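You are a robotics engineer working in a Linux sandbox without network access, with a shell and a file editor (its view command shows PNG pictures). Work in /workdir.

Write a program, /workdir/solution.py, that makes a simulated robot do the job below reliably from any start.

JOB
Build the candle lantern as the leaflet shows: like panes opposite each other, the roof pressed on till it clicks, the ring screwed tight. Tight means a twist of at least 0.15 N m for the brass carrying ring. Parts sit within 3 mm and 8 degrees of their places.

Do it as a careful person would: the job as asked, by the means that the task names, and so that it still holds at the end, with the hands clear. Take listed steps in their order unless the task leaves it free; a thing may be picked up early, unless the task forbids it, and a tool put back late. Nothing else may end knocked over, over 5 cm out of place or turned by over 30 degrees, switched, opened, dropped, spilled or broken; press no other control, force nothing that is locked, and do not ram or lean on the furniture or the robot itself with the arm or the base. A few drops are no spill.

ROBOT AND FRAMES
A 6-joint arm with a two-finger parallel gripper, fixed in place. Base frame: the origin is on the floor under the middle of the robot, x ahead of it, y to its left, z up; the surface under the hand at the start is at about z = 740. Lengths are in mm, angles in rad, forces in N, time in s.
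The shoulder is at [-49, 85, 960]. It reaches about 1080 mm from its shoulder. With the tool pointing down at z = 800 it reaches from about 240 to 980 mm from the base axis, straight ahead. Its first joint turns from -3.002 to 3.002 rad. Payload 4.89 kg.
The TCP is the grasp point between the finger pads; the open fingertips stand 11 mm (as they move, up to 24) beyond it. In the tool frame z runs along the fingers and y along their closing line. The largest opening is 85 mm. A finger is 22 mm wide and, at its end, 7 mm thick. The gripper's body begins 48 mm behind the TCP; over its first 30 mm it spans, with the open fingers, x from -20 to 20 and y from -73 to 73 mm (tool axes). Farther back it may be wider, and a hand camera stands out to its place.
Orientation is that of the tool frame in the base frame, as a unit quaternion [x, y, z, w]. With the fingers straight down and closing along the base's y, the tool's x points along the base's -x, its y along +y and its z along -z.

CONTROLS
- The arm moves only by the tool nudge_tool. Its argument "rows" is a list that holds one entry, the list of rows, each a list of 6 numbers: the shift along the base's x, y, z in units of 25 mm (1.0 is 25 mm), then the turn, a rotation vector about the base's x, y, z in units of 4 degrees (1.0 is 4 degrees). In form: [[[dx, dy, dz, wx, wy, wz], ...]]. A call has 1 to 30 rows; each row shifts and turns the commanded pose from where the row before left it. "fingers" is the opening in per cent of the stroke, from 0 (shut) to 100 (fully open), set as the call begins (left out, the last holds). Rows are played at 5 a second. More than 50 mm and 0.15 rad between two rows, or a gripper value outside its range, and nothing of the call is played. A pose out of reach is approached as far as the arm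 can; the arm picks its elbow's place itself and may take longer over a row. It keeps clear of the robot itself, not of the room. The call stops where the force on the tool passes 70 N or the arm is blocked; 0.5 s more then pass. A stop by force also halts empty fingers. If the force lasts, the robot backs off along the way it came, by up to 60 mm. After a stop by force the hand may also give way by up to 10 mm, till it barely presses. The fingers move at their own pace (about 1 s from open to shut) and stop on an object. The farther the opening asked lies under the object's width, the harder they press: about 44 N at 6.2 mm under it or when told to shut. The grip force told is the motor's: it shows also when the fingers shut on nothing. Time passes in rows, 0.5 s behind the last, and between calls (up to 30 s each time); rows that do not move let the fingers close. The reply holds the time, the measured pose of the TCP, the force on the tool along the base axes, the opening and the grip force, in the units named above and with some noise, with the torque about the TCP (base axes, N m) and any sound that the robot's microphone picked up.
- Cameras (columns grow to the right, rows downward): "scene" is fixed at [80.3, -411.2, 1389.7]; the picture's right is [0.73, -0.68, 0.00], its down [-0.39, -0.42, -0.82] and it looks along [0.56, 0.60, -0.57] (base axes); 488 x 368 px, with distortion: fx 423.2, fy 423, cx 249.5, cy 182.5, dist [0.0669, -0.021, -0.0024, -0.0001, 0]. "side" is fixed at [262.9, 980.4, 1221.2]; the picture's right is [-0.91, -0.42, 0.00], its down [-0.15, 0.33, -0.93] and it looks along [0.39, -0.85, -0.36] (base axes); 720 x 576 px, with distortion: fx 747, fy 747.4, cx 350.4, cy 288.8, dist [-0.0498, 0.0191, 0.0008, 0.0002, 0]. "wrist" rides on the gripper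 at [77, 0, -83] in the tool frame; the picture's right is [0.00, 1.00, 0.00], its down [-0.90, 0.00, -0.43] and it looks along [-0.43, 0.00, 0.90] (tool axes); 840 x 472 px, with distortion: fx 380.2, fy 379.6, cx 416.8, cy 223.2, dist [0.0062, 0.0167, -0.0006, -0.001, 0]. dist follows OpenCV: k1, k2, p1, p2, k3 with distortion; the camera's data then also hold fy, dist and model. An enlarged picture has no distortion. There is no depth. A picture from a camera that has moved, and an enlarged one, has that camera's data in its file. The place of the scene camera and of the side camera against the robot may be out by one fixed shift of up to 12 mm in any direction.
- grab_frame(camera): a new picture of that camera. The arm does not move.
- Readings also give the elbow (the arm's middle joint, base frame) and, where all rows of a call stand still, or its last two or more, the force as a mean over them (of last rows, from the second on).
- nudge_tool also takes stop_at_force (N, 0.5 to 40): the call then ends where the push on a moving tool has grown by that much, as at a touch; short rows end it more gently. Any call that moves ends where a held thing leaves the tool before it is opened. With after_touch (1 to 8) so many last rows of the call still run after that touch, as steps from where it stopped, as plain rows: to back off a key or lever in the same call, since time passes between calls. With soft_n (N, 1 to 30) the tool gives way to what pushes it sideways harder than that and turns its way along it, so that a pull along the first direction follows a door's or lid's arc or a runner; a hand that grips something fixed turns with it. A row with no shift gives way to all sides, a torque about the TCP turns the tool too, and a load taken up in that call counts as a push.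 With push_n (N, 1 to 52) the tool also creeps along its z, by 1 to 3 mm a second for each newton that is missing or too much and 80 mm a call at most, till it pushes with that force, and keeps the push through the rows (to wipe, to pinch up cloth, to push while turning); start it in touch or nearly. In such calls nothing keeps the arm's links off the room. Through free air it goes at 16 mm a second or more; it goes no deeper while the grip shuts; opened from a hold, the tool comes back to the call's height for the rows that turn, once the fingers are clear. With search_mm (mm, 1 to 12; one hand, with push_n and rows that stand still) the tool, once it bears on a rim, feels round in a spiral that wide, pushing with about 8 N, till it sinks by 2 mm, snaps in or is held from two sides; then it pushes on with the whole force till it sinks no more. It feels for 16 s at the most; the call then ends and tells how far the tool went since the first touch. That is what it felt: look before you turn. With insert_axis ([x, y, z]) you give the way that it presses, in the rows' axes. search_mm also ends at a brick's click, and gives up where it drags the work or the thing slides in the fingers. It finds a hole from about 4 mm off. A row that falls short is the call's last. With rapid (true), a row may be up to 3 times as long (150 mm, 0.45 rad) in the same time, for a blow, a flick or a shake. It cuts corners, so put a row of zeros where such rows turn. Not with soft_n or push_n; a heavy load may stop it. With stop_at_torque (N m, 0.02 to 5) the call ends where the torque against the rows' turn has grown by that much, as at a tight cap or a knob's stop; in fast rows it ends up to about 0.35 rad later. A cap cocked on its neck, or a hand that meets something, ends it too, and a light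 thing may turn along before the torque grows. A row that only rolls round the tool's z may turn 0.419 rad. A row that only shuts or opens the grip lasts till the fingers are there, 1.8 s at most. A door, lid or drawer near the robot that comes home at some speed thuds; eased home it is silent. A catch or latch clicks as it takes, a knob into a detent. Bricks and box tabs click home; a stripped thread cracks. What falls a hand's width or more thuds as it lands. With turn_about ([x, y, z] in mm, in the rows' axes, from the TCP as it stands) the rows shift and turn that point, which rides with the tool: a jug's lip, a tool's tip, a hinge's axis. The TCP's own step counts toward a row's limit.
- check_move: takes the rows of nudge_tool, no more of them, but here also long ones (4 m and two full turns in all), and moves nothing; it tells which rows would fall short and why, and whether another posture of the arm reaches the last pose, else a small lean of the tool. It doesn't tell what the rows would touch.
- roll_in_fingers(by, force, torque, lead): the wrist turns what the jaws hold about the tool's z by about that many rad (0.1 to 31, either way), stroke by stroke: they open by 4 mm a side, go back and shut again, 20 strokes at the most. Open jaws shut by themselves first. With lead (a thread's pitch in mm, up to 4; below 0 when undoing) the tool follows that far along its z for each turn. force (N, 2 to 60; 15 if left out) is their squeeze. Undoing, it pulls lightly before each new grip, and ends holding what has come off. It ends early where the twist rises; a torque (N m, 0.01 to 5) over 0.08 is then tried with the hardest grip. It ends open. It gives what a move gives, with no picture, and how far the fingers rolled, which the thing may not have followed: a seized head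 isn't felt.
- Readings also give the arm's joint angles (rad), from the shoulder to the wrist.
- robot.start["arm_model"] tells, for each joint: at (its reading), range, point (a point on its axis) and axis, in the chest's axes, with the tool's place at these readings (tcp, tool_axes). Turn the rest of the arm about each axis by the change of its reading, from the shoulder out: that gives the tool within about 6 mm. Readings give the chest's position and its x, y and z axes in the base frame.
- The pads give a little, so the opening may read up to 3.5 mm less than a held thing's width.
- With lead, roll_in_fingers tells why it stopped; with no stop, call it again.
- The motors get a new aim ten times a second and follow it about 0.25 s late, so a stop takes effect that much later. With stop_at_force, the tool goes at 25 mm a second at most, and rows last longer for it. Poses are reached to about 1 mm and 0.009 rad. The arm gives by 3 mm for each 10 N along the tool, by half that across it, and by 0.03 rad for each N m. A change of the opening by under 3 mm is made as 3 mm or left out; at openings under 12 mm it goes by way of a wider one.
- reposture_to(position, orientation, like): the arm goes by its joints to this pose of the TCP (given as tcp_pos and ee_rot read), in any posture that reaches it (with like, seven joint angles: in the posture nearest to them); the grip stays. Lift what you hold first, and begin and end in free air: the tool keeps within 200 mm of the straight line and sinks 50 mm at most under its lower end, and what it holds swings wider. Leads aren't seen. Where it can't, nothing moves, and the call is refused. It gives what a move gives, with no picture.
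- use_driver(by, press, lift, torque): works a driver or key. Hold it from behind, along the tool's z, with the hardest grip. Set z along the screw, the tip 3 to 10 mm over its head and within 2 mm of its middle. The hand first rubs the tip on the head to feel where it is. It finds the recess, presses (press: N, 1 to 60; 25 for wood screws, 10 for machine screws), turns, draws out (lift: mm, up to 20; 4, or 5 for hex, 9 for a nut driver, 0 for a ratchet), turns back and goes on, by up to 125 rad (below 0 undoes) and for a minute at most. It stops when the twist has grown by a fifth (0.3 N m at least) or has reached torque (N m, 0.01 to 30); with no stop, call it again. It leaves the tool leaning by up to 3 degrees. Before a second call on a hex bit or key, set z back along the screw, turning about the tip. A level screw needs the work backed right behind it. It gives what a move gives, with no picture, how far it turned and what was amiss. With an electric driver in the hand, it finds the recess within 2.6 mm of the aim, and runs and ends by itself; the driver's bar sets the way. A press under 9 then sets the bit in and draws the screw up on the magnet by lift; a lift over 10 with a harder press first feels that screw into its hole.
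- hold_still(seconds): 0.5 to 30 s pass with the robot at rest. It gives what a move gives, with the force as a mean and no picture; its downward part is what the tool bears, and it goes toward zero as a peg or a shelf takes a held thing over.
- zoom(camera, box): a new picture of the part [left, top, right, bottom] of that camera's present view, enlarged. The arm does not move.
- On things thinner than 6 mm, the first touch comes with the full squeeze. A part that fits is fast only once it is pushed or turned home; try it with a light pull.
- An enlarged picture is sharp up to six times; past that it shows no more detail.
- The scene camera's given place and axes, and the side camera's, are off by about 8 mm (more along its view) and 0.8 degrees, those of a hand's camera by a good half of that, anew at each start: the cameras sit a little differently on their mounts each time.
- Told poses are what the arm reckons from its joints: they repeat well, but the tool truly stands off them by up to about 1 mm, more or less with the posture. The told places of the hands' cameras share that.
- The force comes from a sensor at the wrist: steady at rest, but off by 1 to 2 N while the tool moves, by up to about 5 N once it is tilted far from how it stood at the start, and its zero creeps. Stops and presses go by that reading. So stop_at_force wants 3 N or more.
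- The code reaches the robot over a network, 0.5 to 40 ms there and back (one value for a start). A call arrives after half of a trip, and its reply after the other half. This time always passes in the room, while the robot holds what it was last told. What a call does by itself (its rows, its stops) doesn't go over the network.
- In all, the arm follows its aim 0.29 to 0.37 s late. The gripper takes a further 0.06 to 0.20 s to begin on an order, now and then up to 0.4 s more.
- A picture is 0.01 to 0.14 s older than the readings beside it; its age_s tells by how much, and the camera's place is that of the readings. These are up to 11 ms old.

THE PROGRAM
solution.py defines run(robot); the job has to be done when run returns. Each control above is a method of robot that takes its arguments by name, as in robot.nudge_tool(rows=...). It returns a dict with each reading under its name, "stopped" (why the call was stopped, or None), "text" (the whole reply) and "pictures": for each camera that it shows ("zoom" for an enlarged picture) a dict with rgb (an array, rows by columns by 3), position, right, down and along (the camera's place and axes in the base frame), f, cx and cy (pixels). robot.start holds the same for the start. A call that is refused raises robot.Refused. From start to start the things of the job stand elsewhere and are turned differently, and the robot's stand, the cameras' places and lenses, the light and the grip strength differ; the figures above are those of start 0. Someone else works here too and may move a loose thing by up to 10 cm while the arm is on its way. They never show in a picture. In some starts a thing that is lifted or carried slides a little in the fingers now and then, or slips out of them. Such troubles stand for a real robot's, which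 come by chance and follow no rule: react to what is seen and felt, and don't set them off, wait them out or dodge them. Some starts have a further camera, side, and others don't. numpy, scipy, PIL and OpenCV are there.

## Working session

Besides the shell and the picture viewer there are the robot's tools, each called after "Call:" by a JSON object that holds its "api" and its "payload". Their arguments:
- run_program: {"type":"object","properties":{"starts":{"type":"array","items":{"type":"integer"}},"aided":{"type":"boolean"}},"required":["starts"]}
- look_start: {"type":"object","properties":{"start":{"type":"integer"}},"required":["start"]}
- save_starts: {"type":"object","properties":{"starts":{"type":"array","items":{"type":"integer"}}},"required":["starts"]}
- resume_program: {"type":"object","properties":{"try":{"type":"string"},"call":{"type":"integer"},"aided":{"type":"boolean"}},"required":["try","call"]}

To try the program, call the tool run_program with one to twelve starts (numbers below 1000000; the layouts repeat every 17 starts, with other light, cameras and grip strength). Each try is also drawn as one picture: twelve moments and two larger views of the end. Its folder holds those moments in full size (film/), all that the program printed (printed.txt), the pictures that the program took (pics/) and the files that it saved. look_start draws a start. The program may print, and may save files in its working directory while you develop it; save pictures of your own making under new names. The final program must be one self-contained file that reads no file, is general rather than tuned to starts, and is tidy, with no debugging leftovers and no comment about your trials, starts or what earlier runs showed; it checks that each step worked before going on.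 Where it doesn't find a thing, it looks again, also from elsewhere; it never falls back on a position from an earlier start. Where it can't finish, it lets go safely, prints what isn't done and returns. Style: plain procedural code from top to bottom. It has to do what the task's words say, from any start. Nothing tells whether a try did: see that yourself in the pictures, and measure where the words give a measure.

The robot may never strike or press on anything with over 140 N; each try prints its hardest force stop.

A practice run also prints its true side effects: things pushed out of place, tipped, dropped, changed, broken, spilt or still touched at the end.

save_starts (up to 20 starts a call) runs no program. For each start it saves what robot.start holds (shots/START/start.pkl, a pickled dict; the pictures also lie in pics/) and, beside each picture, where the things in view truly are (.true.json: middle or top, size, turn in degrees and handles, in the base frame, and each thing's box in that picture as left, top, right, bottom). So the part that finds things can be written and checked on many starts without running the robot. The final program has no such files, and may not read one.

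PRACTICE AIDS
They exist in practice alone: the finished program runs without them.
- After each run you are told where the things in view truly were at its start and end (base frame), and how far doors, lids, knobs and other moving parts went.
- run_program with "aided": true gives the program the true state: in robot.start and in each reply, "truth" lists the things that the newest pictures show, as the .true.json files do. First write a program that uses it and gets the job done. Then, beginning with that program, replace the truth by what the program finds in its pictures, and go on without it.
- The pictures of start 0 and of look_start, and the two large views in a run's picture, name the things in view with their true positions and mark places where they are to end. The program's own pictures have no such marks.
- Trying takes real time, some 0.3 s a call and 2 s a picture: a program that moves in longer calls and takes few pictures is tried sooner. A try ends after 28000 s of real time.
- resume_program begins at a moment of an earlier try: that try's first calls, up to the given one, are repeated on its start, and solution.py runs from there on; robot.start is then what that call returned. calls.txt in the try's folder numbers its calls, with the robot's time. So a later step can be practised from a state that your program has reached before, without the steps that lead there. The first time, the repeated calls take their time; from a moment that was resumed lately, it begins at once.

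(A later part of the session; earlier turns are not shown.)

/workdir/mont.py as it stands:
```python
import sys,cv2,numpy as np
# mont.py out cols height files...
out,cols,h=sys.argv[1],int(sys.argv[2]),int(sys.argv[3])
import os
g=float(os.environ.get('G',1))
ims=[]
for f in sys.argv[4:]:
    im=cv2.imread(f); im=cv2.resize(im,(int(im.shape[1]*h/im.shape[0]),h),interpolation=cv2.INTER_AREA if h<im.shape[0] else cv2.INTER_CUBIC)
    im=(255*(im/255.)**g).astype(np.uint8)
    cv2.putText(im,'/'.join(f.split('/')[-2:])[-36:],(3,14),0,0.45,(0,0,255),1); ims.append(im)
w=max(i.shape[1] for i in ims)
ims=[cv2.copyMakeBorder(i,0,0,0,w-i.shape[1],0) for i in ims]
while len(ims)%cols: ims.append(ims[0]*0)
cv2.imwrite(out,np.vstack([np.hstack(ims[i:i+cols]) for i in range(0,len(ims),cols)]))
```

Call:
{"api": "run_program", "payload": {"starts": [36,37,38,39,40,41,42,43,44,45,46,47]}}

```text
start 36: the program ran to its end; ended at 786 s after 455 calls; force stops 0; side effects: none; picture: runs/021_start36/film.png
truly, at the start (base frame, mm): cast lantern frame middle [628.0, 220.0, 801.0], turned -1.0 degrees; brass candle cup middle [836.0, 253.0, 760.0], turned 169.0 degrees; beeswax candle middle [650.0, -49.0, 768.0], turned -167.0 degrees; amber glass pane middle [783.0, 386.0, 800.0], turned -31.0 degrees; green glass pane middle [824.0, 454.0, 800.0], turned -31.0 degrees; amber glass pane middle [804.0, 420.0, 800.0], turned -31.0 degrees; green glass pane middle [845.0, 488.0, 800.0], turned -31.0 degrees; chimney cowl middle [617.0, 58.0, 747.0], turned -29.0 degrees; copper lantern roof middle [899.0, 81.0, 780.0], turned -104.0 degrees; brass carrying ring middle [631.0, 531.0, 747.0], turned 65.0 degrees
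truly, at the end (base frame, mm): cast lantern frame middle [629.0, 220.0, 801.0], turned -2.0 degrees; brass candle cup middle [629.0, 220.0, 774.0], turned 152.0 degrees; beeswax candle middle [629.0, 220.0, 806.0], turned -151.0 degrees; amber glass pane middle [628.0, 174.0, 806.0], turned -2.0 degrees; green glass pane middle [676.0, 219.0, 806.0], turned 88.0 degrees; amber glass pane middle [630.0, 267.0, 806.0], turned -2.0 degrees; green glass pane middle [582.0, 222.0, 806.0], turned 88.0 degrees; chimney cowl middle [629.0, 220.0, 919.0], turned -16.0 degrees; copper lantern roof middle [629.0, 220.0, 894.0], turned -92.0 degrees; brass carrying ring middle [629.0, 220.0, 949.0], turned -174.0 degrees
The lantern is built.

start 37: the program ran to its end; ended at 836 s after 494 calls; force stops 0; side effects: none; picture: runs/021_start37/film.png
truly, at the start (base frame, mm): cast lantern frame middle [706.0, 419.0, 801.0], turned -2.0 degrees; brass candle cup middle [582.0, 118.0, 760.0], turned 152.0 degrees; beeswax candle middle [654.0, 19.0, 768.0], turned -85.0 degrees; amber glass pane middle [589.0, 551.0, 800.0], turned -22.0 degrees; green glass pane middle [619.0, 625.0, 800.0], turned -22.0 degrees; amber glass pane middle [604.0, 588.0, 800.0], turned -22.0 degrees; green glass pane middle [635.0, 662.0, 800.0], turned -22.0 degrees; chimney cowl middle [563.0, 284.0, 747.0], turned -173.0 degrees; copper lantern roof middle [575.0, -87.0, 780.0], turned 110.0 degrees; brass carrying ring middle [536.0, 359.0, 747.0], turned -34.0 degrees
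truly, at the end (base frame, mm): cast lantern frame middle [706.0, 419.0, 801.0], turned -2.0 degrees; brass candle cup middle [706.0, 419.0, 774.0], turned 155.0 degrees; beeswax candle middle [706.0, 419.0, 806.0], turned -76.0 degrees; amber glass pane middle [704.0, 372.0, 806.0], turned -2.0 degrees; green glass pane middle [753.0, 417.0, 806.0], turned 88.0 degrees; amber glass pane middle [707.0, 466.0, 806.0], turned -2.0 degrees; green glass pane middle [659.0, 420.0, 806.0], turned 88.0 degrees; chimney cowl middle [706.0, 418.0, 919.0], turned 132.0 degrees; copper lantern roof middle [706.0, 419.0, 894.0], turned 89.0 degrees; brass carrying ring middle [706.0, 419.0, 949.0], turned 17.0 degrees; lantern leaflet middle [948.0, 238.0, 873.0], turned -106.0 degrees; slotted pane rack middle [612.0, 606.0, 752.0], turned -22.0 degrees
The lantern is built.

start 38: the program ran to its end; ended at 919 s after 518 calls; force stops 0; side effects: none; picture: runs/021_start38/film.png
truly, at the start (base frame, mm): cast lantern frame middle [519.0, 573.0, 801.0], turned -69.0 degrees; brass candle cup middle [803.0, 328.0, 760.0], turned -139.0 degrees; beeswax candle middle [750.0, 40.0, 768.0], turned 15.0 degrees; amber glass pane middle [706.0, 558.0, 800.0], turned 12.0 degrees; green glass pane middle [690.0, 636.0, 800.0], turned 12.0 degrees; amber glass pane middle [698.0, 597.0, 800.0], turned 12.0 degrees; green glass pane middle [681.0, 675.0, 800.0], turned 12.0 degrees; chimney cowl middle [631.0, 15.0, 747.0], turned -43.0 degrees; copper lantern roof middle [574.0, 305.0, 780.0], turned -172.0 degrees; brass carrying ring middle [561.0, 722.0, 747.0], turned 76.0 degrees
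truly, at the end (base frame, mm): cast lantern frame middle [519.0, 573.0, 801.0], turned -69.0 degrees; brass candle cup middle [519.0, 573.0, 774.0], turned -129.0 degrees; beeswax candle middle [520.0, 573.0, 806.0], turned 37.0 degrees; amber glass pane middle [535.0, 529.0, 806.0], turned 21.0 degrees; green glass pane middle [562.0, 590.0, 806.0], turned 111.0 degrees; amber glass pane middle [503.0, 617.0, 806.0], turned 21.0 degrees; green glass pane middle [475.0, 557.0, 806.0], turned 111.0 degrees; chimney cowl middle [519.0, 572.0, 919.0], turned -6.0 degrees; copper lantern roof middle [519.0, 573.0, 894.0], turned -160.0 degrees; brass carrying ring middle [519.0, 573.0, 949.0], turned 39.0 degrees; slotted pane rack middle [694.0, 616.0, 752.0], turned 12.0 degrees
The lantern is built.

start 39: the program ran to its end; ended at 827 s after 492 calls; force stops 0; side effects: none; picture: runs/021_start39/film.png
truly, at the start (base frame, mm): cast lantern frame middle [613.0, 278.0, 801.0], turned -72.0 degrees; brass candle cup middle [720.0, 80.0, 760.0], turned -34.0 degrees; beeswax candle middle [433.0, 287.0, 768.0], turned 65.0 degrees; amber glass pane middle [804.0, 454.0, 800.0], turned 8.0 degrees; green glass pane middle [793.0, 534.0, 800.0], turned 8.0 degrees; amber glass pane middle [799.0, 494.0, 800.0], turned 8.0 degrees; green glass pane middle [787.0, 573.0, 800.0], turned 8.0 degrees; chimney cowl middle [527.0, 119.0, 747.0], turned -42.0 degrees; copper lantern roof middle [664.0, -49.0, 780.0], turned -82.0 degrees; brass carrying ring middle [600.0, 491.0, 747.0], turned 140.0 degrees
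truly, at the end (base frame, mm): cast lantern frame middle [613.0, 278.0, 801.0], turned -72.0 degrees; brass candle cup middle [613.0, 278.0, 774.0], turned -15.0 degrees; beeswax candle middle [613.0, 277.0, 806.0], turned 68.0 degrees; amber glass pane middle [628.0, 234.0, 806.0], turned 18.0 degrees; green glass pane middle [658.0, 293.0, 806.0], turned -72.0 degrees; amber glass pane middle [599.0, 323.0, 806.0], turned 18.0 degrees; green glass pane middle [569.0, 263.0, 806.0], turned -72.0 degrees; chimney cowl middle [614.0, 278.0, 919.0], turned -25.0 degrees; copper lantern roof middle [613.0, 278.0, 894.0], turned -72.0 degrees; brass carrying ring middle [613.0, 278.0, 949.0], turned -164.0 degrees
The lantern is built.

start 40: the program ran to its end; ended at 294 s after 194 calls; force stops 0; side effects: none; picture: runs/021_start40/film.png
truly, at the start (base frame, mm): cast lantern frame middle [560.0, 246.0, 801.0], turned 0.0 degrees; brass candle cup middle [778.0, 295.0, 760.0], turned -108.0 degrees; beeswax candle middle [648.0, 287.0, 768.0], turned -78.0 degrees; amber glass pane middle [750.0, 447.0, 800.0], turned -22.0 degrees; green glass pane middle [780.0, 521.0, 800.0], turned -22.0 degrees; amber glass pane middle [765.0, 484.0, 800.0], turned -22.0 degrees; green glass pane middle [795.0, 558.0, 800.0], turned -22.0 degrees; chimney cowl middle [602.0, -48.0, 747.0], turned 17.0 degrees; copper lantern roof middle [834.0, 45.0, 780.0], turned -94.0 degrees; brass carrying ring middle [620.0, 420.0, 747.0], turned 156.0 degrees
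truly, at the end (base frame, mm): cast lantern frame middle [560.0, 246.0, 801.0], turned 0.0 degrees; brass candle cup middle [560.0, 247.0, 774.0], turned -128.0 degrees; beeswax candle middle [648.0, 287.0, 768.0], turned -78.0 degrees; amber glass pane middle [750.0, 447.0, 800.0], turned -22.0 degrees; green glass pane middle [780.0, 521.0, 800.0], turned -22.0 degrees; amber glass pane middle [765.0, 484.0, 800.0], turned -22.0 degrees; green glass pane middle [795.0, 558.0, 800.0], turned -22.0 degrees; chimney cowl middle [602.0, -48.0, 747.0], turned 17.0 degrees; copper lantern roof middle [834.0, 45.0, 780.0], turned -94.0 degrees; brass carrying ring middle [620.0, 420.0, 747.0], turned 156.0 degrees; slotted pane rack middle [772.0, 503.0, 752.0], turned -22.0 degrees; lantern leaflet middle [1006.0, 358.0, 873.0], turned -97.0 degrees
Setback: the candle is no longer where it was.
Setback: the candle is no longer where it was.
Setback: the candle is no longer where it was.
Setback: the candle is no longer where it was.
Setback: the candle is no longer where it was.
Setback: the candle is no longer where it was.
Setback: the candle is no longer where it was.
Setback: the candle is no longer where it was.
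Stopped: the candle could not be fitted. Not fitted: candle, first amber pane, second amber pane, first green pane, second green pane, roof, cowl, ring.

start 41: the program ran to its end; ended at 870 s after 514 calls; force stops 0; side effects: none; picture: runs/021_start41/film.png
truly, at the start (base frame, mm): cast lantern frame middle [570.0, 220.0, 801.0], turned 103.0 degrees; brass candle cup middle [673.0, 93.0, 760.0], turned -164.0 degrees; beeswax candle middle [732.0, -97.0, 768.0], turned -163.0 degrees; amber glass pane middle [703.0, 393.0, 800.0], turned -27.0 degrees; green glass pane middle [739.0, 465.0, 800.0], turned -27.0 degrees; amber glass pane middle [721.0, 429.0, 800.0], turned -27.0 degrees; green glass pane middle [758.0, 500.0, 800.0], turned -27.0 degrees; chimney cowl middle [913.0, -61.0, 747.0], turned -103.0 degrees; copper lantern roof middle [848.0, 119.0, 780.0], turned -137.0 degrees; brass carrying ring middle [825.0, 276.0, 747.0], turned -134.0 degrees
truly, at the end (base frame, mm): cast lantern frame middle [570.0, 220.0, 801.0], turned 103.0 degrees; brass candle cup middle [570.0, 221.0, 774.0], turned -139.0 degrees; beeswax candle middle [571.0, 220.0, 806.0], turned -131.0 degrees; amber glass pane middle [560.0, 266.0, 806.0], turned 13.0 degrees; green glass pane middle [525.0, 210.0, 806.0], turned -77.0 degrees; amber glass pane middle [582.0, 174.0, 806.0], turned 14.0 degrees; green glass pane middle [616.0, 231.0, 806.0], turned -77.0 degrees; chimney cowl middle [571.0, 220.0, 919.0], turned -75.0 degrees; copper lantern roof middle [570.0, 220.0, 894.0], turned -167.0 degrees; brass carrying ring middle [570.0, 220.0, 949.0], turned -169.0 degrees
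Setback: the roof is no longer where it was.
Setback: the roof slipped.
The lantern is built.

start 42: the program ran to its end; ended at 840 s after 488 calls; force stops 0; side effects: none; picture: runs/021_start42/film.png
truly, at the start (base frame, mm): cast lantern frame middle [704.0, 147.0, 801.0], turned -52.0 degrees; brass candle cup middle [518.0, 63.0, 760.0], turned -158.0 degrees; beeswax candle middle [547.0, 133.0, 768.0], turned -81.0 degrees; amber glass pane middle [580.0, 337.0, 800.0], turned -34.0 degrees; green glass pane middle [625.0, 403.0, 800.0], turned -34.0 degrees; amber glass pane middle [602.0, 370.0, 800.0], turned -34.0 degrees; green glass pane middle [647.0, 436.0, 800.0], turned -34.0 degrees; chimney cowl middle [701.0, -27.0, 747.0], turned 50.0 degrees; copper lantern roof middle [946.0, -23.0, 780.0], turned 91.0 degrees; brass carrying ring middle [756.0, 519.0, 747.0], turned 32.0 degrees; slotted pane rack middle [614.0, 386.0, 752.0], turned -34.0 degrees
truly, at the end (base frame, mm): cast lantern frame middle [704.0, 147.0, 801.0], turned -52.0 degrees; brass candle cup middle [704.0, 148.0, 774.0], turned -134.0 degrees; beeswax candle middle [704.0, 147.0, 806.0], turned -37.0 degrees; amber glass pane middle [733.0, 110.0, 806.0], turned 38.0 degrees; green glass pane middle [740.0, 176.0, 806.0], turned -52.0 degrees; amber glass pane middle [675.0, 184.0, 806.0], turned 38.0 degrees; green glass pane middle [667.0, 118.0, 806.0], turned -52.0 degrees; chimney cowl middle [703.0, 147.0, 919.0], turned 118.0 degrees; copper lantern roof middle [704.0, 147.0, 894.0], turned 129.0 degrees; brass carrying ring middle [704.0, 147.0, 949.0], turned 177.0 degrees
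The lantern is built.

start 43: the program ran to its end; ended at 921 s after 513 calls; force stops 0; side effects: none; picture: runs/021_start43/film.png
truly, at the start (base frame, mm): cast lantern frame middle [599.0, 339.0, 801.0], turned 169.0 degrees; brass candle cup middle [531.0, 181.0, 760.0], turned 49.0 degrees; beeswax candle middle [817.0, 327.0, 768.0], turned -26.0 degrees; amber glass pane middle [629.0, 447.0, 800.0], turned -5.0 degrees; green glass pane middle [636.0, 526.0, 800.0], turned -5.0 degrees; amber glass pane middle [632.0, 487.0, 800.0], turned -5.0 degrees; green glass pane middle [639.0, 566.0, 800.0], turned -5.0 degrees; chimney cowl middle [759.0, -6.0, 747.0], turned -129.0 degrees; copper lantern roof middle [665.0, 140.0, 780.0], turned 161.0 degrees; brass carrying ring middle [771.0, 383.0, 747.0], turned -10.0 degrees; slotted pane rack middle [634.0, 507.0, 752.0], turned -5.0 degrees
truly, at the end (base frame, mm): cast lantern frame middle [599.0, 339.0, 801.0], turned 169.0 degrees; brass candle cup middle [599.0, 339.0, 774.0], turned 34.0 degrees; beeswax candle middle [599.0, 339.0, 806.0], turned -53.0 degrees; amber glass pane middle [645.0, 330.0, 806.0], turned 79.0 degrees; green glass pane middle [608.0, 386.0, 806.0], turned -11.0 degrees; amber glass pane middle [553.0, 349.0, 806.0], turned 79.0 degrees; green glass pane middle [590.0, 293.0, 806.0], turned -11.0 degrees; chimney cowl middle [599.0, 339.0, 919.0], turned -122.0 degrees; copper lantern roof middle [599.0, 339.0, 894.0], turned 168.0 degrees; brass carrying ring middle [599.0, 339.0, 949.0], turned 17.0 degrees; slotted pane rack middle [634.0, 507.0, 752.0], turned -5.0 degrees
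Setback: the cowl slipped.
The lantern is built.

start 44: the program ran to its end; ended at 1100 s after 624 calls; force stops 0; side effects: none; picture: runs/021_start44/film.png
truly, at the start (base frame, mm): cast lantern frame middle [769.0, 306.0, 801.0], turned 134.0 degrees; brass candle cup middle [473.0, 383.0, 760.0], turned -144.0 degrees; beeswax candle middle [643.0, 239.0, 768.0], turned 71.0 degrees; amber glass pane middle [620.0, 480.0, 800.0], turned -13.0 degrees; green glass pane middle [639.0, 558.0, 800.0], turned -13.0 degrees; amber glass pane middle [629.0, 519.0, 800.0], turned -13.0 degrees; green glass pane middle [648.0, 597.0, 800.0], turned -13.0 degrees; chimney cowl middle [542.0, -18.0, 747.0], turned -131.0 degrees; copper lantern roof middle [790.0, 93.0, 780.0], turned 63.0 degrees; brass carrying ring middle [860.0, 476.0, 747.0], turned 107.0 degrees; slotted pane rack middle [634.0, 538.0, 752.0], turned -13.0 degrees
truly, at the end (base frame, mm): cast lantern frame middle [767.0, 305.0, 801.0], turned 132.0 degrees; brass candle cup middle [767.0, 304.0, 774.0], turned -129.0 degrees; beeswax candle middle [767.0, 305.0, 806.0], turned 107.0 degrees; amber glass pane middle [799.0, 271.0, 806.0], turned 42.0 degrees; green glass pane middle [802.0, 337.0, 806.0], turned -47.0 degrees; amber glass pane middle [735.0, 339.0, 806.0], turned 42.0 degrees; green glass pane middle [733.0, 273.0, 806.0], turned -47.0 degrees; chimney cowl middle [768.0, 305.0, 919.0], turned -67.0 degrees; copper lantern roof middle [767.0, 305.0, 894.0], turned 133.0 degrees; brass carrying ring middle [767.0, 305.0, 949.0], turned -169.0 degrees; lantern leaflet middle [1033.0, 263.0, 873.0], turned -84.0 degrees
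Setback: the roof is no longer where it was.
Setback: the ring slipped.
Setback: the fingers missed the ring.
Setback: the fingers missed the ring.
Setback: the fingers missed the ring.
Setback: the fingers missed the ring.
The lantern is built.

start 45: the program ran to its end; ended at 844 s after 487 calls; force stops 0; side effects: none; picture: runs/021_start45/film.png
truly, at the start (base frame, mm): cast lantern frame middle [583.0, 445.0, 801.0], turned -64.0 degrees; brass candle cup middle [872.0, 279.0, 760.0], turned -140.0 degrees; beeswax candle middle [726.0, 77.0, 768.0], turned -86.0 degrees; amber glass pane middle [779.0, 381.0, 800.0], turned -34.0 degrees; green glass pane middle [824.0, 448.0, 800.0], turned -34.0 degrees; amber glass pane middle [801.0, 414.0, 800.0], turned -34.0 degrees; green glass pane middle [846.0, 481.0, 800.0], turned -34.0 degrees; chimney cowl middle [620.0, -10.0, 747.0], turned -155.0 degrees; copper lantern roof middle [711.0, 214.0, 780.0], turned -157.0 degrees; brass carrying ring middle [562.0, 263.0, 747.0], turned -66.0 degrees
truly, at the end (base frame, mm): cast lantern frame middle [583.0, 446.0, 801.0], turned -64.0 degrees; brass candle cup middle [583.0, 446.0, 774.0], turned -110.0 degrees; beeswax candle middle [583.0, 446.0, 806.0], turned -56.0 degrees; amber glass pane middle [563.0, 488.0, 806.0], turned 26.0 degrees; green glass pane middle [541.0, 425.0, 806.0], turned 116.0 degrees; amber glass pane middle [604.0, 404.0, 806.0], turned 26.0 degrees; green glass pane middle [626.0, 466.0, 806.0], turned 116.0 degrees; chimney cowl middle [583.0, 446.0, 919.0], turned -112.0 degrees; copper lantern roof middle [583.0, 446.0, 894.0], turned -154.0 degrees; brass carrying ring middle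 [583.0, 446.0, 949.0], turned 25.0 degrees
The lantern is built.

start 46: the program ran to its end; ended at 804 s after 484 calls; force stops 0; side effects: none; picture: runs/021_start46/film.png
truly, at the start (base frame, mm): cast lantern frame middle [493.0, 405.0, 801.0], turned 153.0 degrees; brass candle cup middle [680.0, 191.0, 760.0], turned -56.0 degrees; beeswax candle middle [681.0, 270.0, 768.0], turned -179.0 degrees; amber glass pane middle [691.0, 385.0, 800.0], turned -5.0 degrees; green glass pane middle [699.0, 465.0, 800.0], turned -5.0 degrees; amber glass pane middle [695.0, 425.0, 800.0], turned -5.0 degrees; green glass pane middle [702.0, 505.0, 800.0], turned -5.0 degrees; chimney cowl middle [534.0, -172.0, 747.0], turned 126.0 degrees; copper lantern roof middle [617.0, 42.0, 780.0], turned -156.0 degrees; brass carrying ring middle [597.0, 179.0, 747.0], turned 121.0 degrees
truly, at the end (base frame, mm): cast lantern frame middle [493.0, 405.0, 801.0], turned 153.0 degrees; brass candle cup middle [493.0, 406.0, 774.0], turned -10.0 degrees; beeswax candle middle [493.0, 406.0, 806.0], turned -129.0 degrees; amber glass pane middle [451.0, 427.0, 806.0], turned 63.0 degrees; green glass pane middle [472.0, 364.0, 806.0], turned -27.0 degrees; amber glass pane middle [535.0, 385.0, 806.0], turned 63.0 degrees; green glass pane middle [515.0, 448.0, 806.0], turned -27.0 degrees; chimney cowl middle [494.0, 405.0, 919.0], turned -141.0 degrees; copper lantern roof middle [493.0, 405.0, 894.0], turned -117.0 degrees; brass carrying ring middle [493.0, 405.0, 949.0], turned -149.0 degrees; slotted pane rack middle [697.0, 445.0, 752.0], turned -5.0 degrees
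Setback: the cup is no longer where it was.
The lantern is built.

start 47: the program ran to its end; ended at 862 s after 492 calls; force stops 0; side effects: none; picture: runs/021_start47/film.png
truly, at the start (base frame, mm): cast lantern frame middle [618.0, 107.0, 801.0], turned 88.0 degrees; brass candle cup middle [645.0, 340.0, 760.0], turned 155.0 degrees; beeswax candle middle [735.0, 243.0, 768.0], turned 58.0 degrees; amber glass pane middle [790.0, 370.0, 800.0], turned 16.0 degrees; green glass pane middle [767.0, 447.0, 800.0], turned 16.0 degrees; amber glass pane middle [779.0, 409.0, 800.0], turned 16.0 degrees; green glass pane middle [756.0, 485.0, 800.0], turned 16.0 degrees; chimney cowl middle [581.0, -41.0, 747.0], turned 93.0 degrees; copper lantern roof middle [800.0, -85.0, 780.0], turned -25.0 degrees; brass carrying ring middle [541.0, 340.0, 747.0], turned -64.0 degrees
truly, at the end (base frame, mm): cast lantern frame middle [618.0, 106.0, 801.0], turned 88.0 degrees; brass candle cup middle [618.0, 106.0, 774.0], turned 139.0 degrees; beeswax candle middle [618.0, 107.0, 806.0], turned 42.0 degrees; amber glass pane middle [617.0, 60.0, 806.0], turned -1.0 degrees; green glass pane middle [665.0, 105.0, 806.0], turned -92.0 degrees; amber glass pane middle [620.0, 153.0, 806.0], turned -2.0 degrees; green glass pane middle [572.0, 108.0, 806.0], turned -92.0 degrees; chimney cowl middle [619.0, 107.0, 919.0], turned 46.0 degrees; copper lantern roof middle [618.0, 106.0, 894.0], turned -2.0 degrees; brass carrying ring middle [618.0, 106.0, 949.0], turned -1.0 degrees
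The lantern is built.
```

```bash
cd /workdir; cp dev.py dev_v3.py; grep -n -E 'candle' runs/021_start40/log.txt | cut -c1-200 | head -20; echo; awk '/SETBACK the ring slipped/{f=1} f' runs/021_start44/log.txt | grep -v -E 'settle|turn' | cut -c1-220 | head -70; grep -B12 'ring slipped' runs/021_start44/log.txt | cut -c1-220
```

```text
7:  25.7 noted candle [649.3 289.  740. ] yaw -0.0 tilt 0.0
25: 131.4 examine candle [648.2 287.2 740. ] yaw 0.2 tilt 0.0 [0.83, 0.82, 0.11, 0.1] d028
26: 136.5   sides candle [648.1 287.2 740. ] yaw -1.5 tilt 0.0 [(0, 0.86), (180, 0.61)] d030
27: 136.5 grip candle [648.1 287.2 790.2] yaw -1.5 tilt 180.0 -5.0 0
28: 144.9   there candle [ 0.  -0.1 -0. ] 0.04 d032
29: 144.9 SETBACK the candle is no longer where it was
31: 151.8 examine candle [648.1 287.3 740. ] yaw 0.1 tilt 0.0 [0.84, 0.83, 0.12, 0.11] d034
32: 156.9   sides candle [648.  287.3 740. ] yaw -2.1 tilt 0.0 [(0, 0.86), (180, 0.63)] d036
33: 156.9 grip candle [648.  287.3 790.2] yaw -2.1 tilt 180.0 -4.84 0
34: 165.4   there candle [-0.  -0.2 -0. ] 0.03 d038
35: 165.4 SETBACK the candle is no longer where it was
37: 172.3 examine candle [648.2 287.  740. ] yaw 0.2 tilt 0.0 [0.85, 0.84, 0.1, 0.1] d040
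38: 177.4   sides candle [648.3 287.2 740. ] yaw -0.7 tilt 0.0 [(0, 0.87), (180, 0.58)] d042
39: 177.4 grip candle [648.3 287.2 790.2] yaw -0.7 tilt 180.0 -4.63 0
40: 185.7   there candle [-0. -0. -0.] 0.09 d044
41: 185.7 SETBACK the candle is no longer where it was
43: 192.5 examine candle [647.8 287.  796. ] yaw 0.3 tilt 180.0 [0.82, 0.82, 0.11, 0.09] d046
44: 197.6   sides candle [648.1 287.5 740. ] yaw -1.7 tilt 0.0 [(0, 0.86), (180, 0.62)] d048
45: 197.6 grip candle [648.1 287.5 790.2] yaw -1.7 tilt 180.0 -4.73 0
46: 205.7   there candle [ 0.  -0.3  0. ] 0.03 d050

 523.0 SETBACK the ring slipped
 528.9 examine lantern [768.9 305.7 740. ] yaw 43.8 tilt 0.0 [0.99, 0.99] d107
 531.0 examine ring [858.2 471.4 750.5] yaw 18.0 tilt 99.4 [0.96, 0.8] d108
 531.0 spot [885.1 480.2 740. ] yaw 18.0 tilt 0.0 [560. 320. 740.] yaw 78.0 tilt 0.0
 548.7   there ring [-0.9  0.4  0.1] 0.9 d110
 553.2    !! [883.4, 479.2, 768.3] 51.3 [-0.8, -0.1, 0.5] ['the forearm leant on something, up to 15 N']
 554.3    !! [883.1, 479.5, 769.0] 51.3 [-0.7, 0.0, 0.2] ['the forearm leant on something, up to 29 N']
 555.4    !! [883.7, 479.5, 769.3] 51.3 [-0.8, 0.2, 0.3] ['the forearm leant on something, up to 42 N', 'hardest press of base, trunk or arm so far: 42 N']
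 556.5    !! [882.5, 479.5, 770.5] 51.3 [-0.8, 0.3, 0.2] ['the forearm leant on something, up to 60 N', 'hardest press of base, trunk or arm so far: 60 N']
 557.5    !! [884.5, 479.6, 772.0] 51.3 [-0.4, 0.2, 0.3] ['the forearm leant on something, up to 77 N', 'hardest press of base, trunk or arm so far: 76 N', 'stops so far: 1', 'stopped in row 2: the arm was blocked (forea
 558.6    !! [883.3, 478.8, 773.1] 51.3 [-0.6, 0.3, 0.1] ['the forearm leant on something, up to 32 N', 'hardest press of base, trunk or arm so far: 76 N', 'stops so far: 1']
 559.7    !! [883.1, 479.7, 774.2] 51.3 [-0.7, -0.2, 0.0] ['the forearm leant on something, up to 56 N', 'hardest press of base, trunk or arm so far: 76 N', 'stops so far: 1']
 561.5    !! [887.0, 478.5, 787.6] 51.3 [-0.6, 0.4, 0.2] ['the forearm leant on something, up to 78 N', 'hardest press of base, trunk or arm so far: 78 N', 'stops so far: 2', 'stopped in row 2: the arm was blocked (forea
 561.5   there ring [ 0.3 -0.1 -0.1] 0.88 d111
 563.5    !! [887.1, 478.4, 787.7] 0.0 [-0.6, 0.5, 0.0] ['hardest press of base, trunk or arm so far: 78 N', 'stops so far: 2']
 563.5   shut 0.0 [36.3  2.3 30. ] yaw -0.1 tilt 68.1 [-0.6, 0.5, 0.0]
 565.5    !! [887.1, 478.4, 787.7] 55.9 [-0.6, 0.3, 0.6] ['hardest press of base, trunk or arm so far: 78 N', 'stops so far: 2']
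 565.5 SETBACK the fingers missed the ring
 567.4    !! [887.0, 478.5, 827.2] 55.9 [-0.7, -0.1, 0.5] ['hardest press of base, trunk or arm so far: 78 N', 'stops so far: 2']
 570.3    !! [887.4, 478.1, 1065.4] 55.9 [-1.4, 0.8, 0.1] ['hardest press of base, trunk or arm so far: 78 N', 'stops so far: 2']
 572.6    !! [776.3, 307.3, 1100.6] 55.9 [0.8, 0.5, 0.6] ['hardest press of base, trunk or arm so far: 78 N', 'stops so far: 2']
 572.6 examine lantern [768.4 305.1 740. ] yaw 43.2 tilt 0.0 [0.98, 0.98] d112
 574.7    !! [862.6, 461.9, 1064.9] 55.9 [-1.0, 0.1, 1.1] ['hardest press of base, trunk or arm so far: 78 N', 'stops so far: 2']
 574.7 examine ring [858.1 471.6 750.5] yaw 18.0 tilt 99.4 [0.97, 0.79] d113
 574.7 spot [884.9 480.3 740. ] yaw 18.0 tilt 0.0 [560. 320. 740.] yaw 78.0 tilt 0.0
 577.8    !! [862.6, 461.6, 1065.1] 52.1 [-1.0, 0.2, 0.5] ['hardest press of base, trunk or arm so far: 78 N', 'stops so far: 2']
 579.1    !! [881.1, 479.8, 1064.8] 52.1 [-1.1, 0.4, 1.0] ['hardest press of base, trunk or arm so far: 78 N', 'stops so far: 2']
 585.9    !! [881.9, 479.6, 918.2] 52.1 [-0.9, 0.4, 0.8] ['hardest press of base, trunk or arm so far: 78 N', 'stops so far: 2']
 591.8    !! [881.4, 478.8, 795.8] 52.1 [-0.2, 0.4, 0.8] ['hardest press of base, trunk or arm so far: 78 N', 'stops so far: 2']
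 591.8   there ring [-0.7 -0.1  0.1] 0.92 d115
 594.8    !! [882.0, 479.4, 768.8] 52.1 [-0.2, 0.5, 0.7] ['the forearm leant on something, up to 7 N', 'hardest press of base, trunk or arm so far: 78 N', 'stops so far: 2']
 595.9    !! [882.6, 479.4, 769.5] 52.1 [-0.5, 0.2, 0.7] ['the forearm leant on something, up to 21 N', 'hardest press of base, trunk or arm so far: 78 N', 'stops so far: 2']
 597.0    !! [883.1, 478.9, 770.4] 52.1 [-0.2, 0.3, 0.4] ['the forearm leant on something, up to 38 N', 'hardest press of base, trunk or arm so far: 78 N', 'stops so far: 2']
 598.1    !! [883.0, 478.0, 771.3] 52.1 [-0.1, 0.7, 0.3] ['the forearm leant on something, up to 57 N', 'hardest press of base, trunk or arm so far: 78 N', 'stops so far: 2']
 599.9    !! [887.3, 477.6, 784.5] 52.1 [-0.9, 0.2, 0.0] ['the forearm leant on something, up to 75 N', 'hardest press of base, trunk or arm so far: 78 N', 'stops so far: 3', 'stopped in row 2: the arm was blocked (forea
 601.0    !! [882.3, 478.9, 779.9] 52.1 [-0.5, 0.3, 0.4] ['hardest press of base, trunk or arm so far: 78 N', 'stops so far: 3']
 602.1    !! [881.0, 479.2, 774.9] 52.1 [-0.3, 0.0, 0.9] ['hardest press of base, trunk or arm so far: 78 N', 'stops so far: 3']
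 603.2    !! [882.3, 479.5, 773.3] 52.1 [-0.5, 0.0, 0.5] ['the forearm leant on something, up to 12 N', 'hardest press of base, trunk or arm so far: 78 N', 'stops so far: 3']
 604.4    !! [883.1, 479.1, 774.6] 52.1 [-0.7, 0.4, 0.3] ['the forearm leant on something, up to 39 N', 'hardest press of base, trunk or arm so far: 78 N', 'stops so far: 3']
 604.4   there ring [ 0.1  0.1 -0.1] 0.88 d116
 605.6    !! [882.2, 478.8, 774.4] 5.9 [-0.8, 0.1, 1.0] ['the forearm leant on something, up to 39 N', 'hardest press of base, trunk or arm so far: 78 N', 'stops so far: 3', 'stopped in row 1: the held thing left the too
 605.6   shut 5.9 [29.9  0.5 18.1] yaw 0.3 tilt 68.4 [-0.8, 0.1, 1.0]
 607.5    !! [882.8, 479.6, 774.2] 55.9 [-0.8, 0.2, 0.2] ['the forearm leant on something, up to 33 N', 'hardest press of base, trunk or arm so far: 78 N', 'stops so far: 3']
 607.5 SETBACK the fingers missed the ring
 609.4    !! [883.0, 479.4, 813.5] 55.9 [-0.4, 0.1, 0.2] ['the forearm leant on something, up to 6 N', 'hardest press of base, trunk or arm so far: 78 N', 'stops so far: 3']
 612.6    !! [882.7, 478.6, 1065.7] 55.9 [-1.0, 0.7, 0.3] ['hardest press of base, trunk or arm so far: 78 N', 'stops so far: 3']
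 614.7    !! [775.9, 306.5, 1099.4] 55.9 [0.4, 0.1, 0.3] ['hardest press of base, trunk or arm so far: 78 N', 'stops so far: 3']
 614.7 examine lantern [768.2 304.8 740. ] yaw 43.0 tilt 0.0 [1.0, 1.0] d117
 616.8    !! [862.6, 462.0, 1065.0] 55.9 [-0.8, 0.4, 0.5] ['hardest press of base, trunk or arm so far: 78 N', 'stops so far: 3']
 616.8 examine ring [859.1 463.4 750.5] yaw 1.4 tilt 99.4 [0.97, 0.96] d118
 616.8 spot [887.3 464.1 740. ] yaw 1.4 tilt 0.0 [660. 140. 740.] yaw 1.4 tilt 0.0
 619.9    !! [862.7, 461.8, 1065.2] 52.1 [-1.0, 0.0, 0.8] ['hardest press of base, trunk or arm so far: 78 N', 'stops so far: 3']
 621.4    !! [883.7, 464.3, 1065.0] 52.1 [-1.5, 0.5, 0.3] ['hardest press of base, trunk or arm so far: 78 N', 'stops so far: 3']
 628.1    !! [884.3, 464.1, 918.7] 52.1 [-0.8, 0.2, 1.0] ['hardest press of base, trunk or arm so far: 78 N', 'stops so far: 3']
 634.0    !! [884.5, 464.0, 795.7] 52.1 [-0.3, -0.2, 1.2] ['hardest press of base, trunk or arm so far: 78 N', 'stops so far: 3']
 634.0   there ring [-0.5 -0.6  0. ] 0.93 d120
 637.0    !! [883.1, 462.9, 767.9] 52.1 [-0.7, 0.0, 0.5] ['hardest press of base, trunk or arm so far: 78 N', 'stops so far: 3']
 638.1    !! [883.8, 463.7, 767.4] 52.1 [-0.5, 0.0, 0.7] ['the forearm leant on something, up to 8 N', 'hardest press of base, trunk or arm so far: 78 N', 'stops so far: 3']
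 639.3    !! [884.1, 464.8, 767.3] 52.1 [-1.0, -0.1, 0.4] ['the forearm leant on something, up to 18 N', 'hardest press of base, trunk or arm so far: 78 N', 'stops so far: 3']
 640.4    !! [883.9, 463.9, 767.4] 52.1 [-0.5, 0.1, 0.2] ['the forearm leant on something, up to 21 N', 'hardest press of base, trunk or arm so far: 78 N', 'stops so far: 3']
 641.5    !! [884.2, 463.9, 767.6] 52.1 [-0.5, 0.0, 0.6] ['the forearm leant on something, up to 25 N', 'hardest press of base, trunk or arm so far: 78 N', 'stops so far: 3']
 642.6    !! [884.3, 463.4, 768.6] 52.1 [-0.6, -0.1, 0.5] ['the forearm leant on something, up to 38 N', 'hardest press of base, trunk or arm so far: 78 N', 'stops so far: 3']
 643.7    !! [884.8, 463.4, 769.0] 52.1 [-0.2, 0.1, 0.1] ['the forearm leant on something, up to 49 N', 'hardest press of base, trunk or arm so far: 78 N', 'stops so far: 3']
 644.8    !! [884.9, 462.7, 769.5] 52.1 [-0.5, 0.3, 0.4] ['the forearm leant on something, up to 67 N', 'hardest press of base, trunk or arm so far: 78 N', 'stops so far: 3']
 646.5    !! [889.0, 462.8, 781.9] 52.1 [-0.8, 0.2, 0.3] ['the forearm leant on something, up to 81 N', 'hardest press of base, trunk or arm so far: 81 N', 'stops so far: 4', 'stopped in row 2: the arm was blocked (forea
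 646.5   there ring [-0.2  0.3 -0. ] 0.92 d121
 648.5    !! [889.1, 462.7, 781.9] 0.0 [-0.9, -0.1, 0.3] ['hardest press of base, trunk or arm so far: 81 N', 'stops so far: 4']
 648.5   shut 0.0 [34.7  0.8 25.1] yaw 0.1 tilt 69.5 [-0.9, -0.1, 0.3]
 650.4    !! [889.0, 462.8, 781.9] 55.9 [-1.0, 0.0, 0.4] ['hardest press of base, trunk or arm so far: 81 N', 'stops so far: 4']
 650.4 SETBACK the fingers missed the ring
 473.5    settle 6 [ 0.3  0.4 -0.6] [ 0.  -0.1  0. ]
 480.0   down cowl (0, 0) True 0.53 [0.1, 0.2, 1.5]
 480.0   lantern [-0.2 -0.1  0.9] yaw 0.0 tilt 0.0 0.94 d100
 483.7   there cowl [ 0.1 -0.2 -0.1] 0.92 d101
 486.8 examine lantern [768.8 305.8 740. ] yaw 43.8 tilt 0.0 [1.0, 1.0] d102
 489.0 examine ring [838.4 468.  750.5] yaw 17.2 tilt 99.4 [0.99, 0.82] d103
 489.0 spot [865.4 476.3 740. ] yaw 17.2 tilt 0.0 [560. 320. 740.] yaw 77.2 tilt 0.0
 506.3   there ring [-0.7  0.1 -0. ] 0.99 d105
 517.0    settle 7 [ 0.1 -0.2  0.3] [-0.3 -0.1 -0.3]
 517.0   there ring [-0.2 -0.2 -0.1] 0.98 d106
 518.9   shut 37.5 [26.9 -0.3 11.5] yaw 0.4 tilt 74.5 [-0.2, 0.0, 0.4]
 521.9    !! [863.7, 476.1, 883.3] 0.0 [-0.4, 0.3, 0.3] ['stopped in row 4: the held thing left the tool; the commanded pose is now the measured one']
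 523.0 SETBACK the ring slipped
```

```bash
cd /workdir; grep -l "leant" runs/*/log.txt; ls runs/021_start44/film runs/021_start40/film | head -40; rm -f v/a.png; python3 mont.py v/a.png 3 330 runs/021_start40/d028* runs/021_start40/d030* runs/021_start40/d032* runs/021_start40/d038* runs/021_start40/d044* runs/021_start44/d111*; grep -h '^ *[0-9.]* grip' runs/021*/log.txt runs/018*/log.txt | awk '{print $(NF-1), $0}' | sort -n | head -20 | cut -c1-140
```

```text
runs/021_start44/log.txt
runs/021_start40/film:
00_0s.png
01_22s.png
02_52s.png
03_73s.png
04_95s.png
05_115s.png
06_130s.png
07_154s.png
08_186s.png
09_222s.png
10_263s.png
11_294s.png

runs/021_start44/film:
00_0s.png
01_45s.png
02_82s.png
03_135s.png
04_193s.png
05_267s.png
06_371s.png
07_512s.png
08_671s.png
09_831s.png
10_972s.png
11_1100s.png
-5.0  136.5 grip candle [648.1 287.2 790.2] yaw -1.5 tilt 180.0 -5.0 0
-4.89  217.6 grip candle [648.2 287.2 790.2] yaw -0.3 tilt 180.0 -4.89 0
-4.88  238.1 grip candle [648.1 287.3 790.2] yaw 0.2 tilt 180.0 -4.88 0
-4.84  156.9 grip candle [648.  287.3 790.2] yaw -2.1 tilt 180.0 -4.84 0
-4.79  258.5 grip candle [648.2 287.4 790.2] yaw -0.3 tilt 180.0 -4.79 0
-4.73  197.6 grip candle [648.1 287.5 790.2] yaw -1.7 tilt 180.0 -4.73 0
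-4.65  279.0 grip candle [648.2 287.2 790.2] yaw -2.4 tilt 180.0 -4.65 0
-4.63  177.4 grip candle [648.3 287.2 790.2] yaw -0.7 tilt 180.0 -4.63 0
4.28  124.8 grip candle [817.1 327.2 796.2] yaw 0.7 tilt 180.0 4.28 0
9.16  122.9 grip candle [817.  327.7 790.2] yaw 15.9 tilt 180.0 9.16 0
13.5  625.2 grip cowl [549.8 290.8 761.8] yaw -59.2 tilt 180.0 13.5 0
19.3   74.4 grip cup [679.8 192.1 790.6] yaw 0.2 tilt 180.0 19.3 0
19.45  450.9 grip cowl [581.  -41.3 761.8] yaw -31.5 tilt 180.0 19.45 0
20.08  187.2 grip first amber pane [628.9 447.1 856.4] yaw -4.8 tilt 180.0 20.08 0
20.08  244.7 grip second amber pane [628.2 447.5 856.4] yaw -4.8 tilt 180.0 20.08 0
20.23  125.9 grip candle [643.2 239.2 790.2] yaw 7.3 tilt 180.0 20.23 0
20.24  117.4 grip candle [723.6 338.  796.2] yaw -54.9 tilt 180.0 20.24 0
20.24  127.3 grip candle [643.3 239.5 796.2] yaw 16.4 tilt 180.0 20.24 0
20.84  118.5 grip candle [653.9  19.3 790.2] yaw -11.8 tilt 180.0 20.84 0
22.6   70.9 grip cup [720.5  80.  790.6] yaw -0.6 tilt 180.0 22.6 0
```

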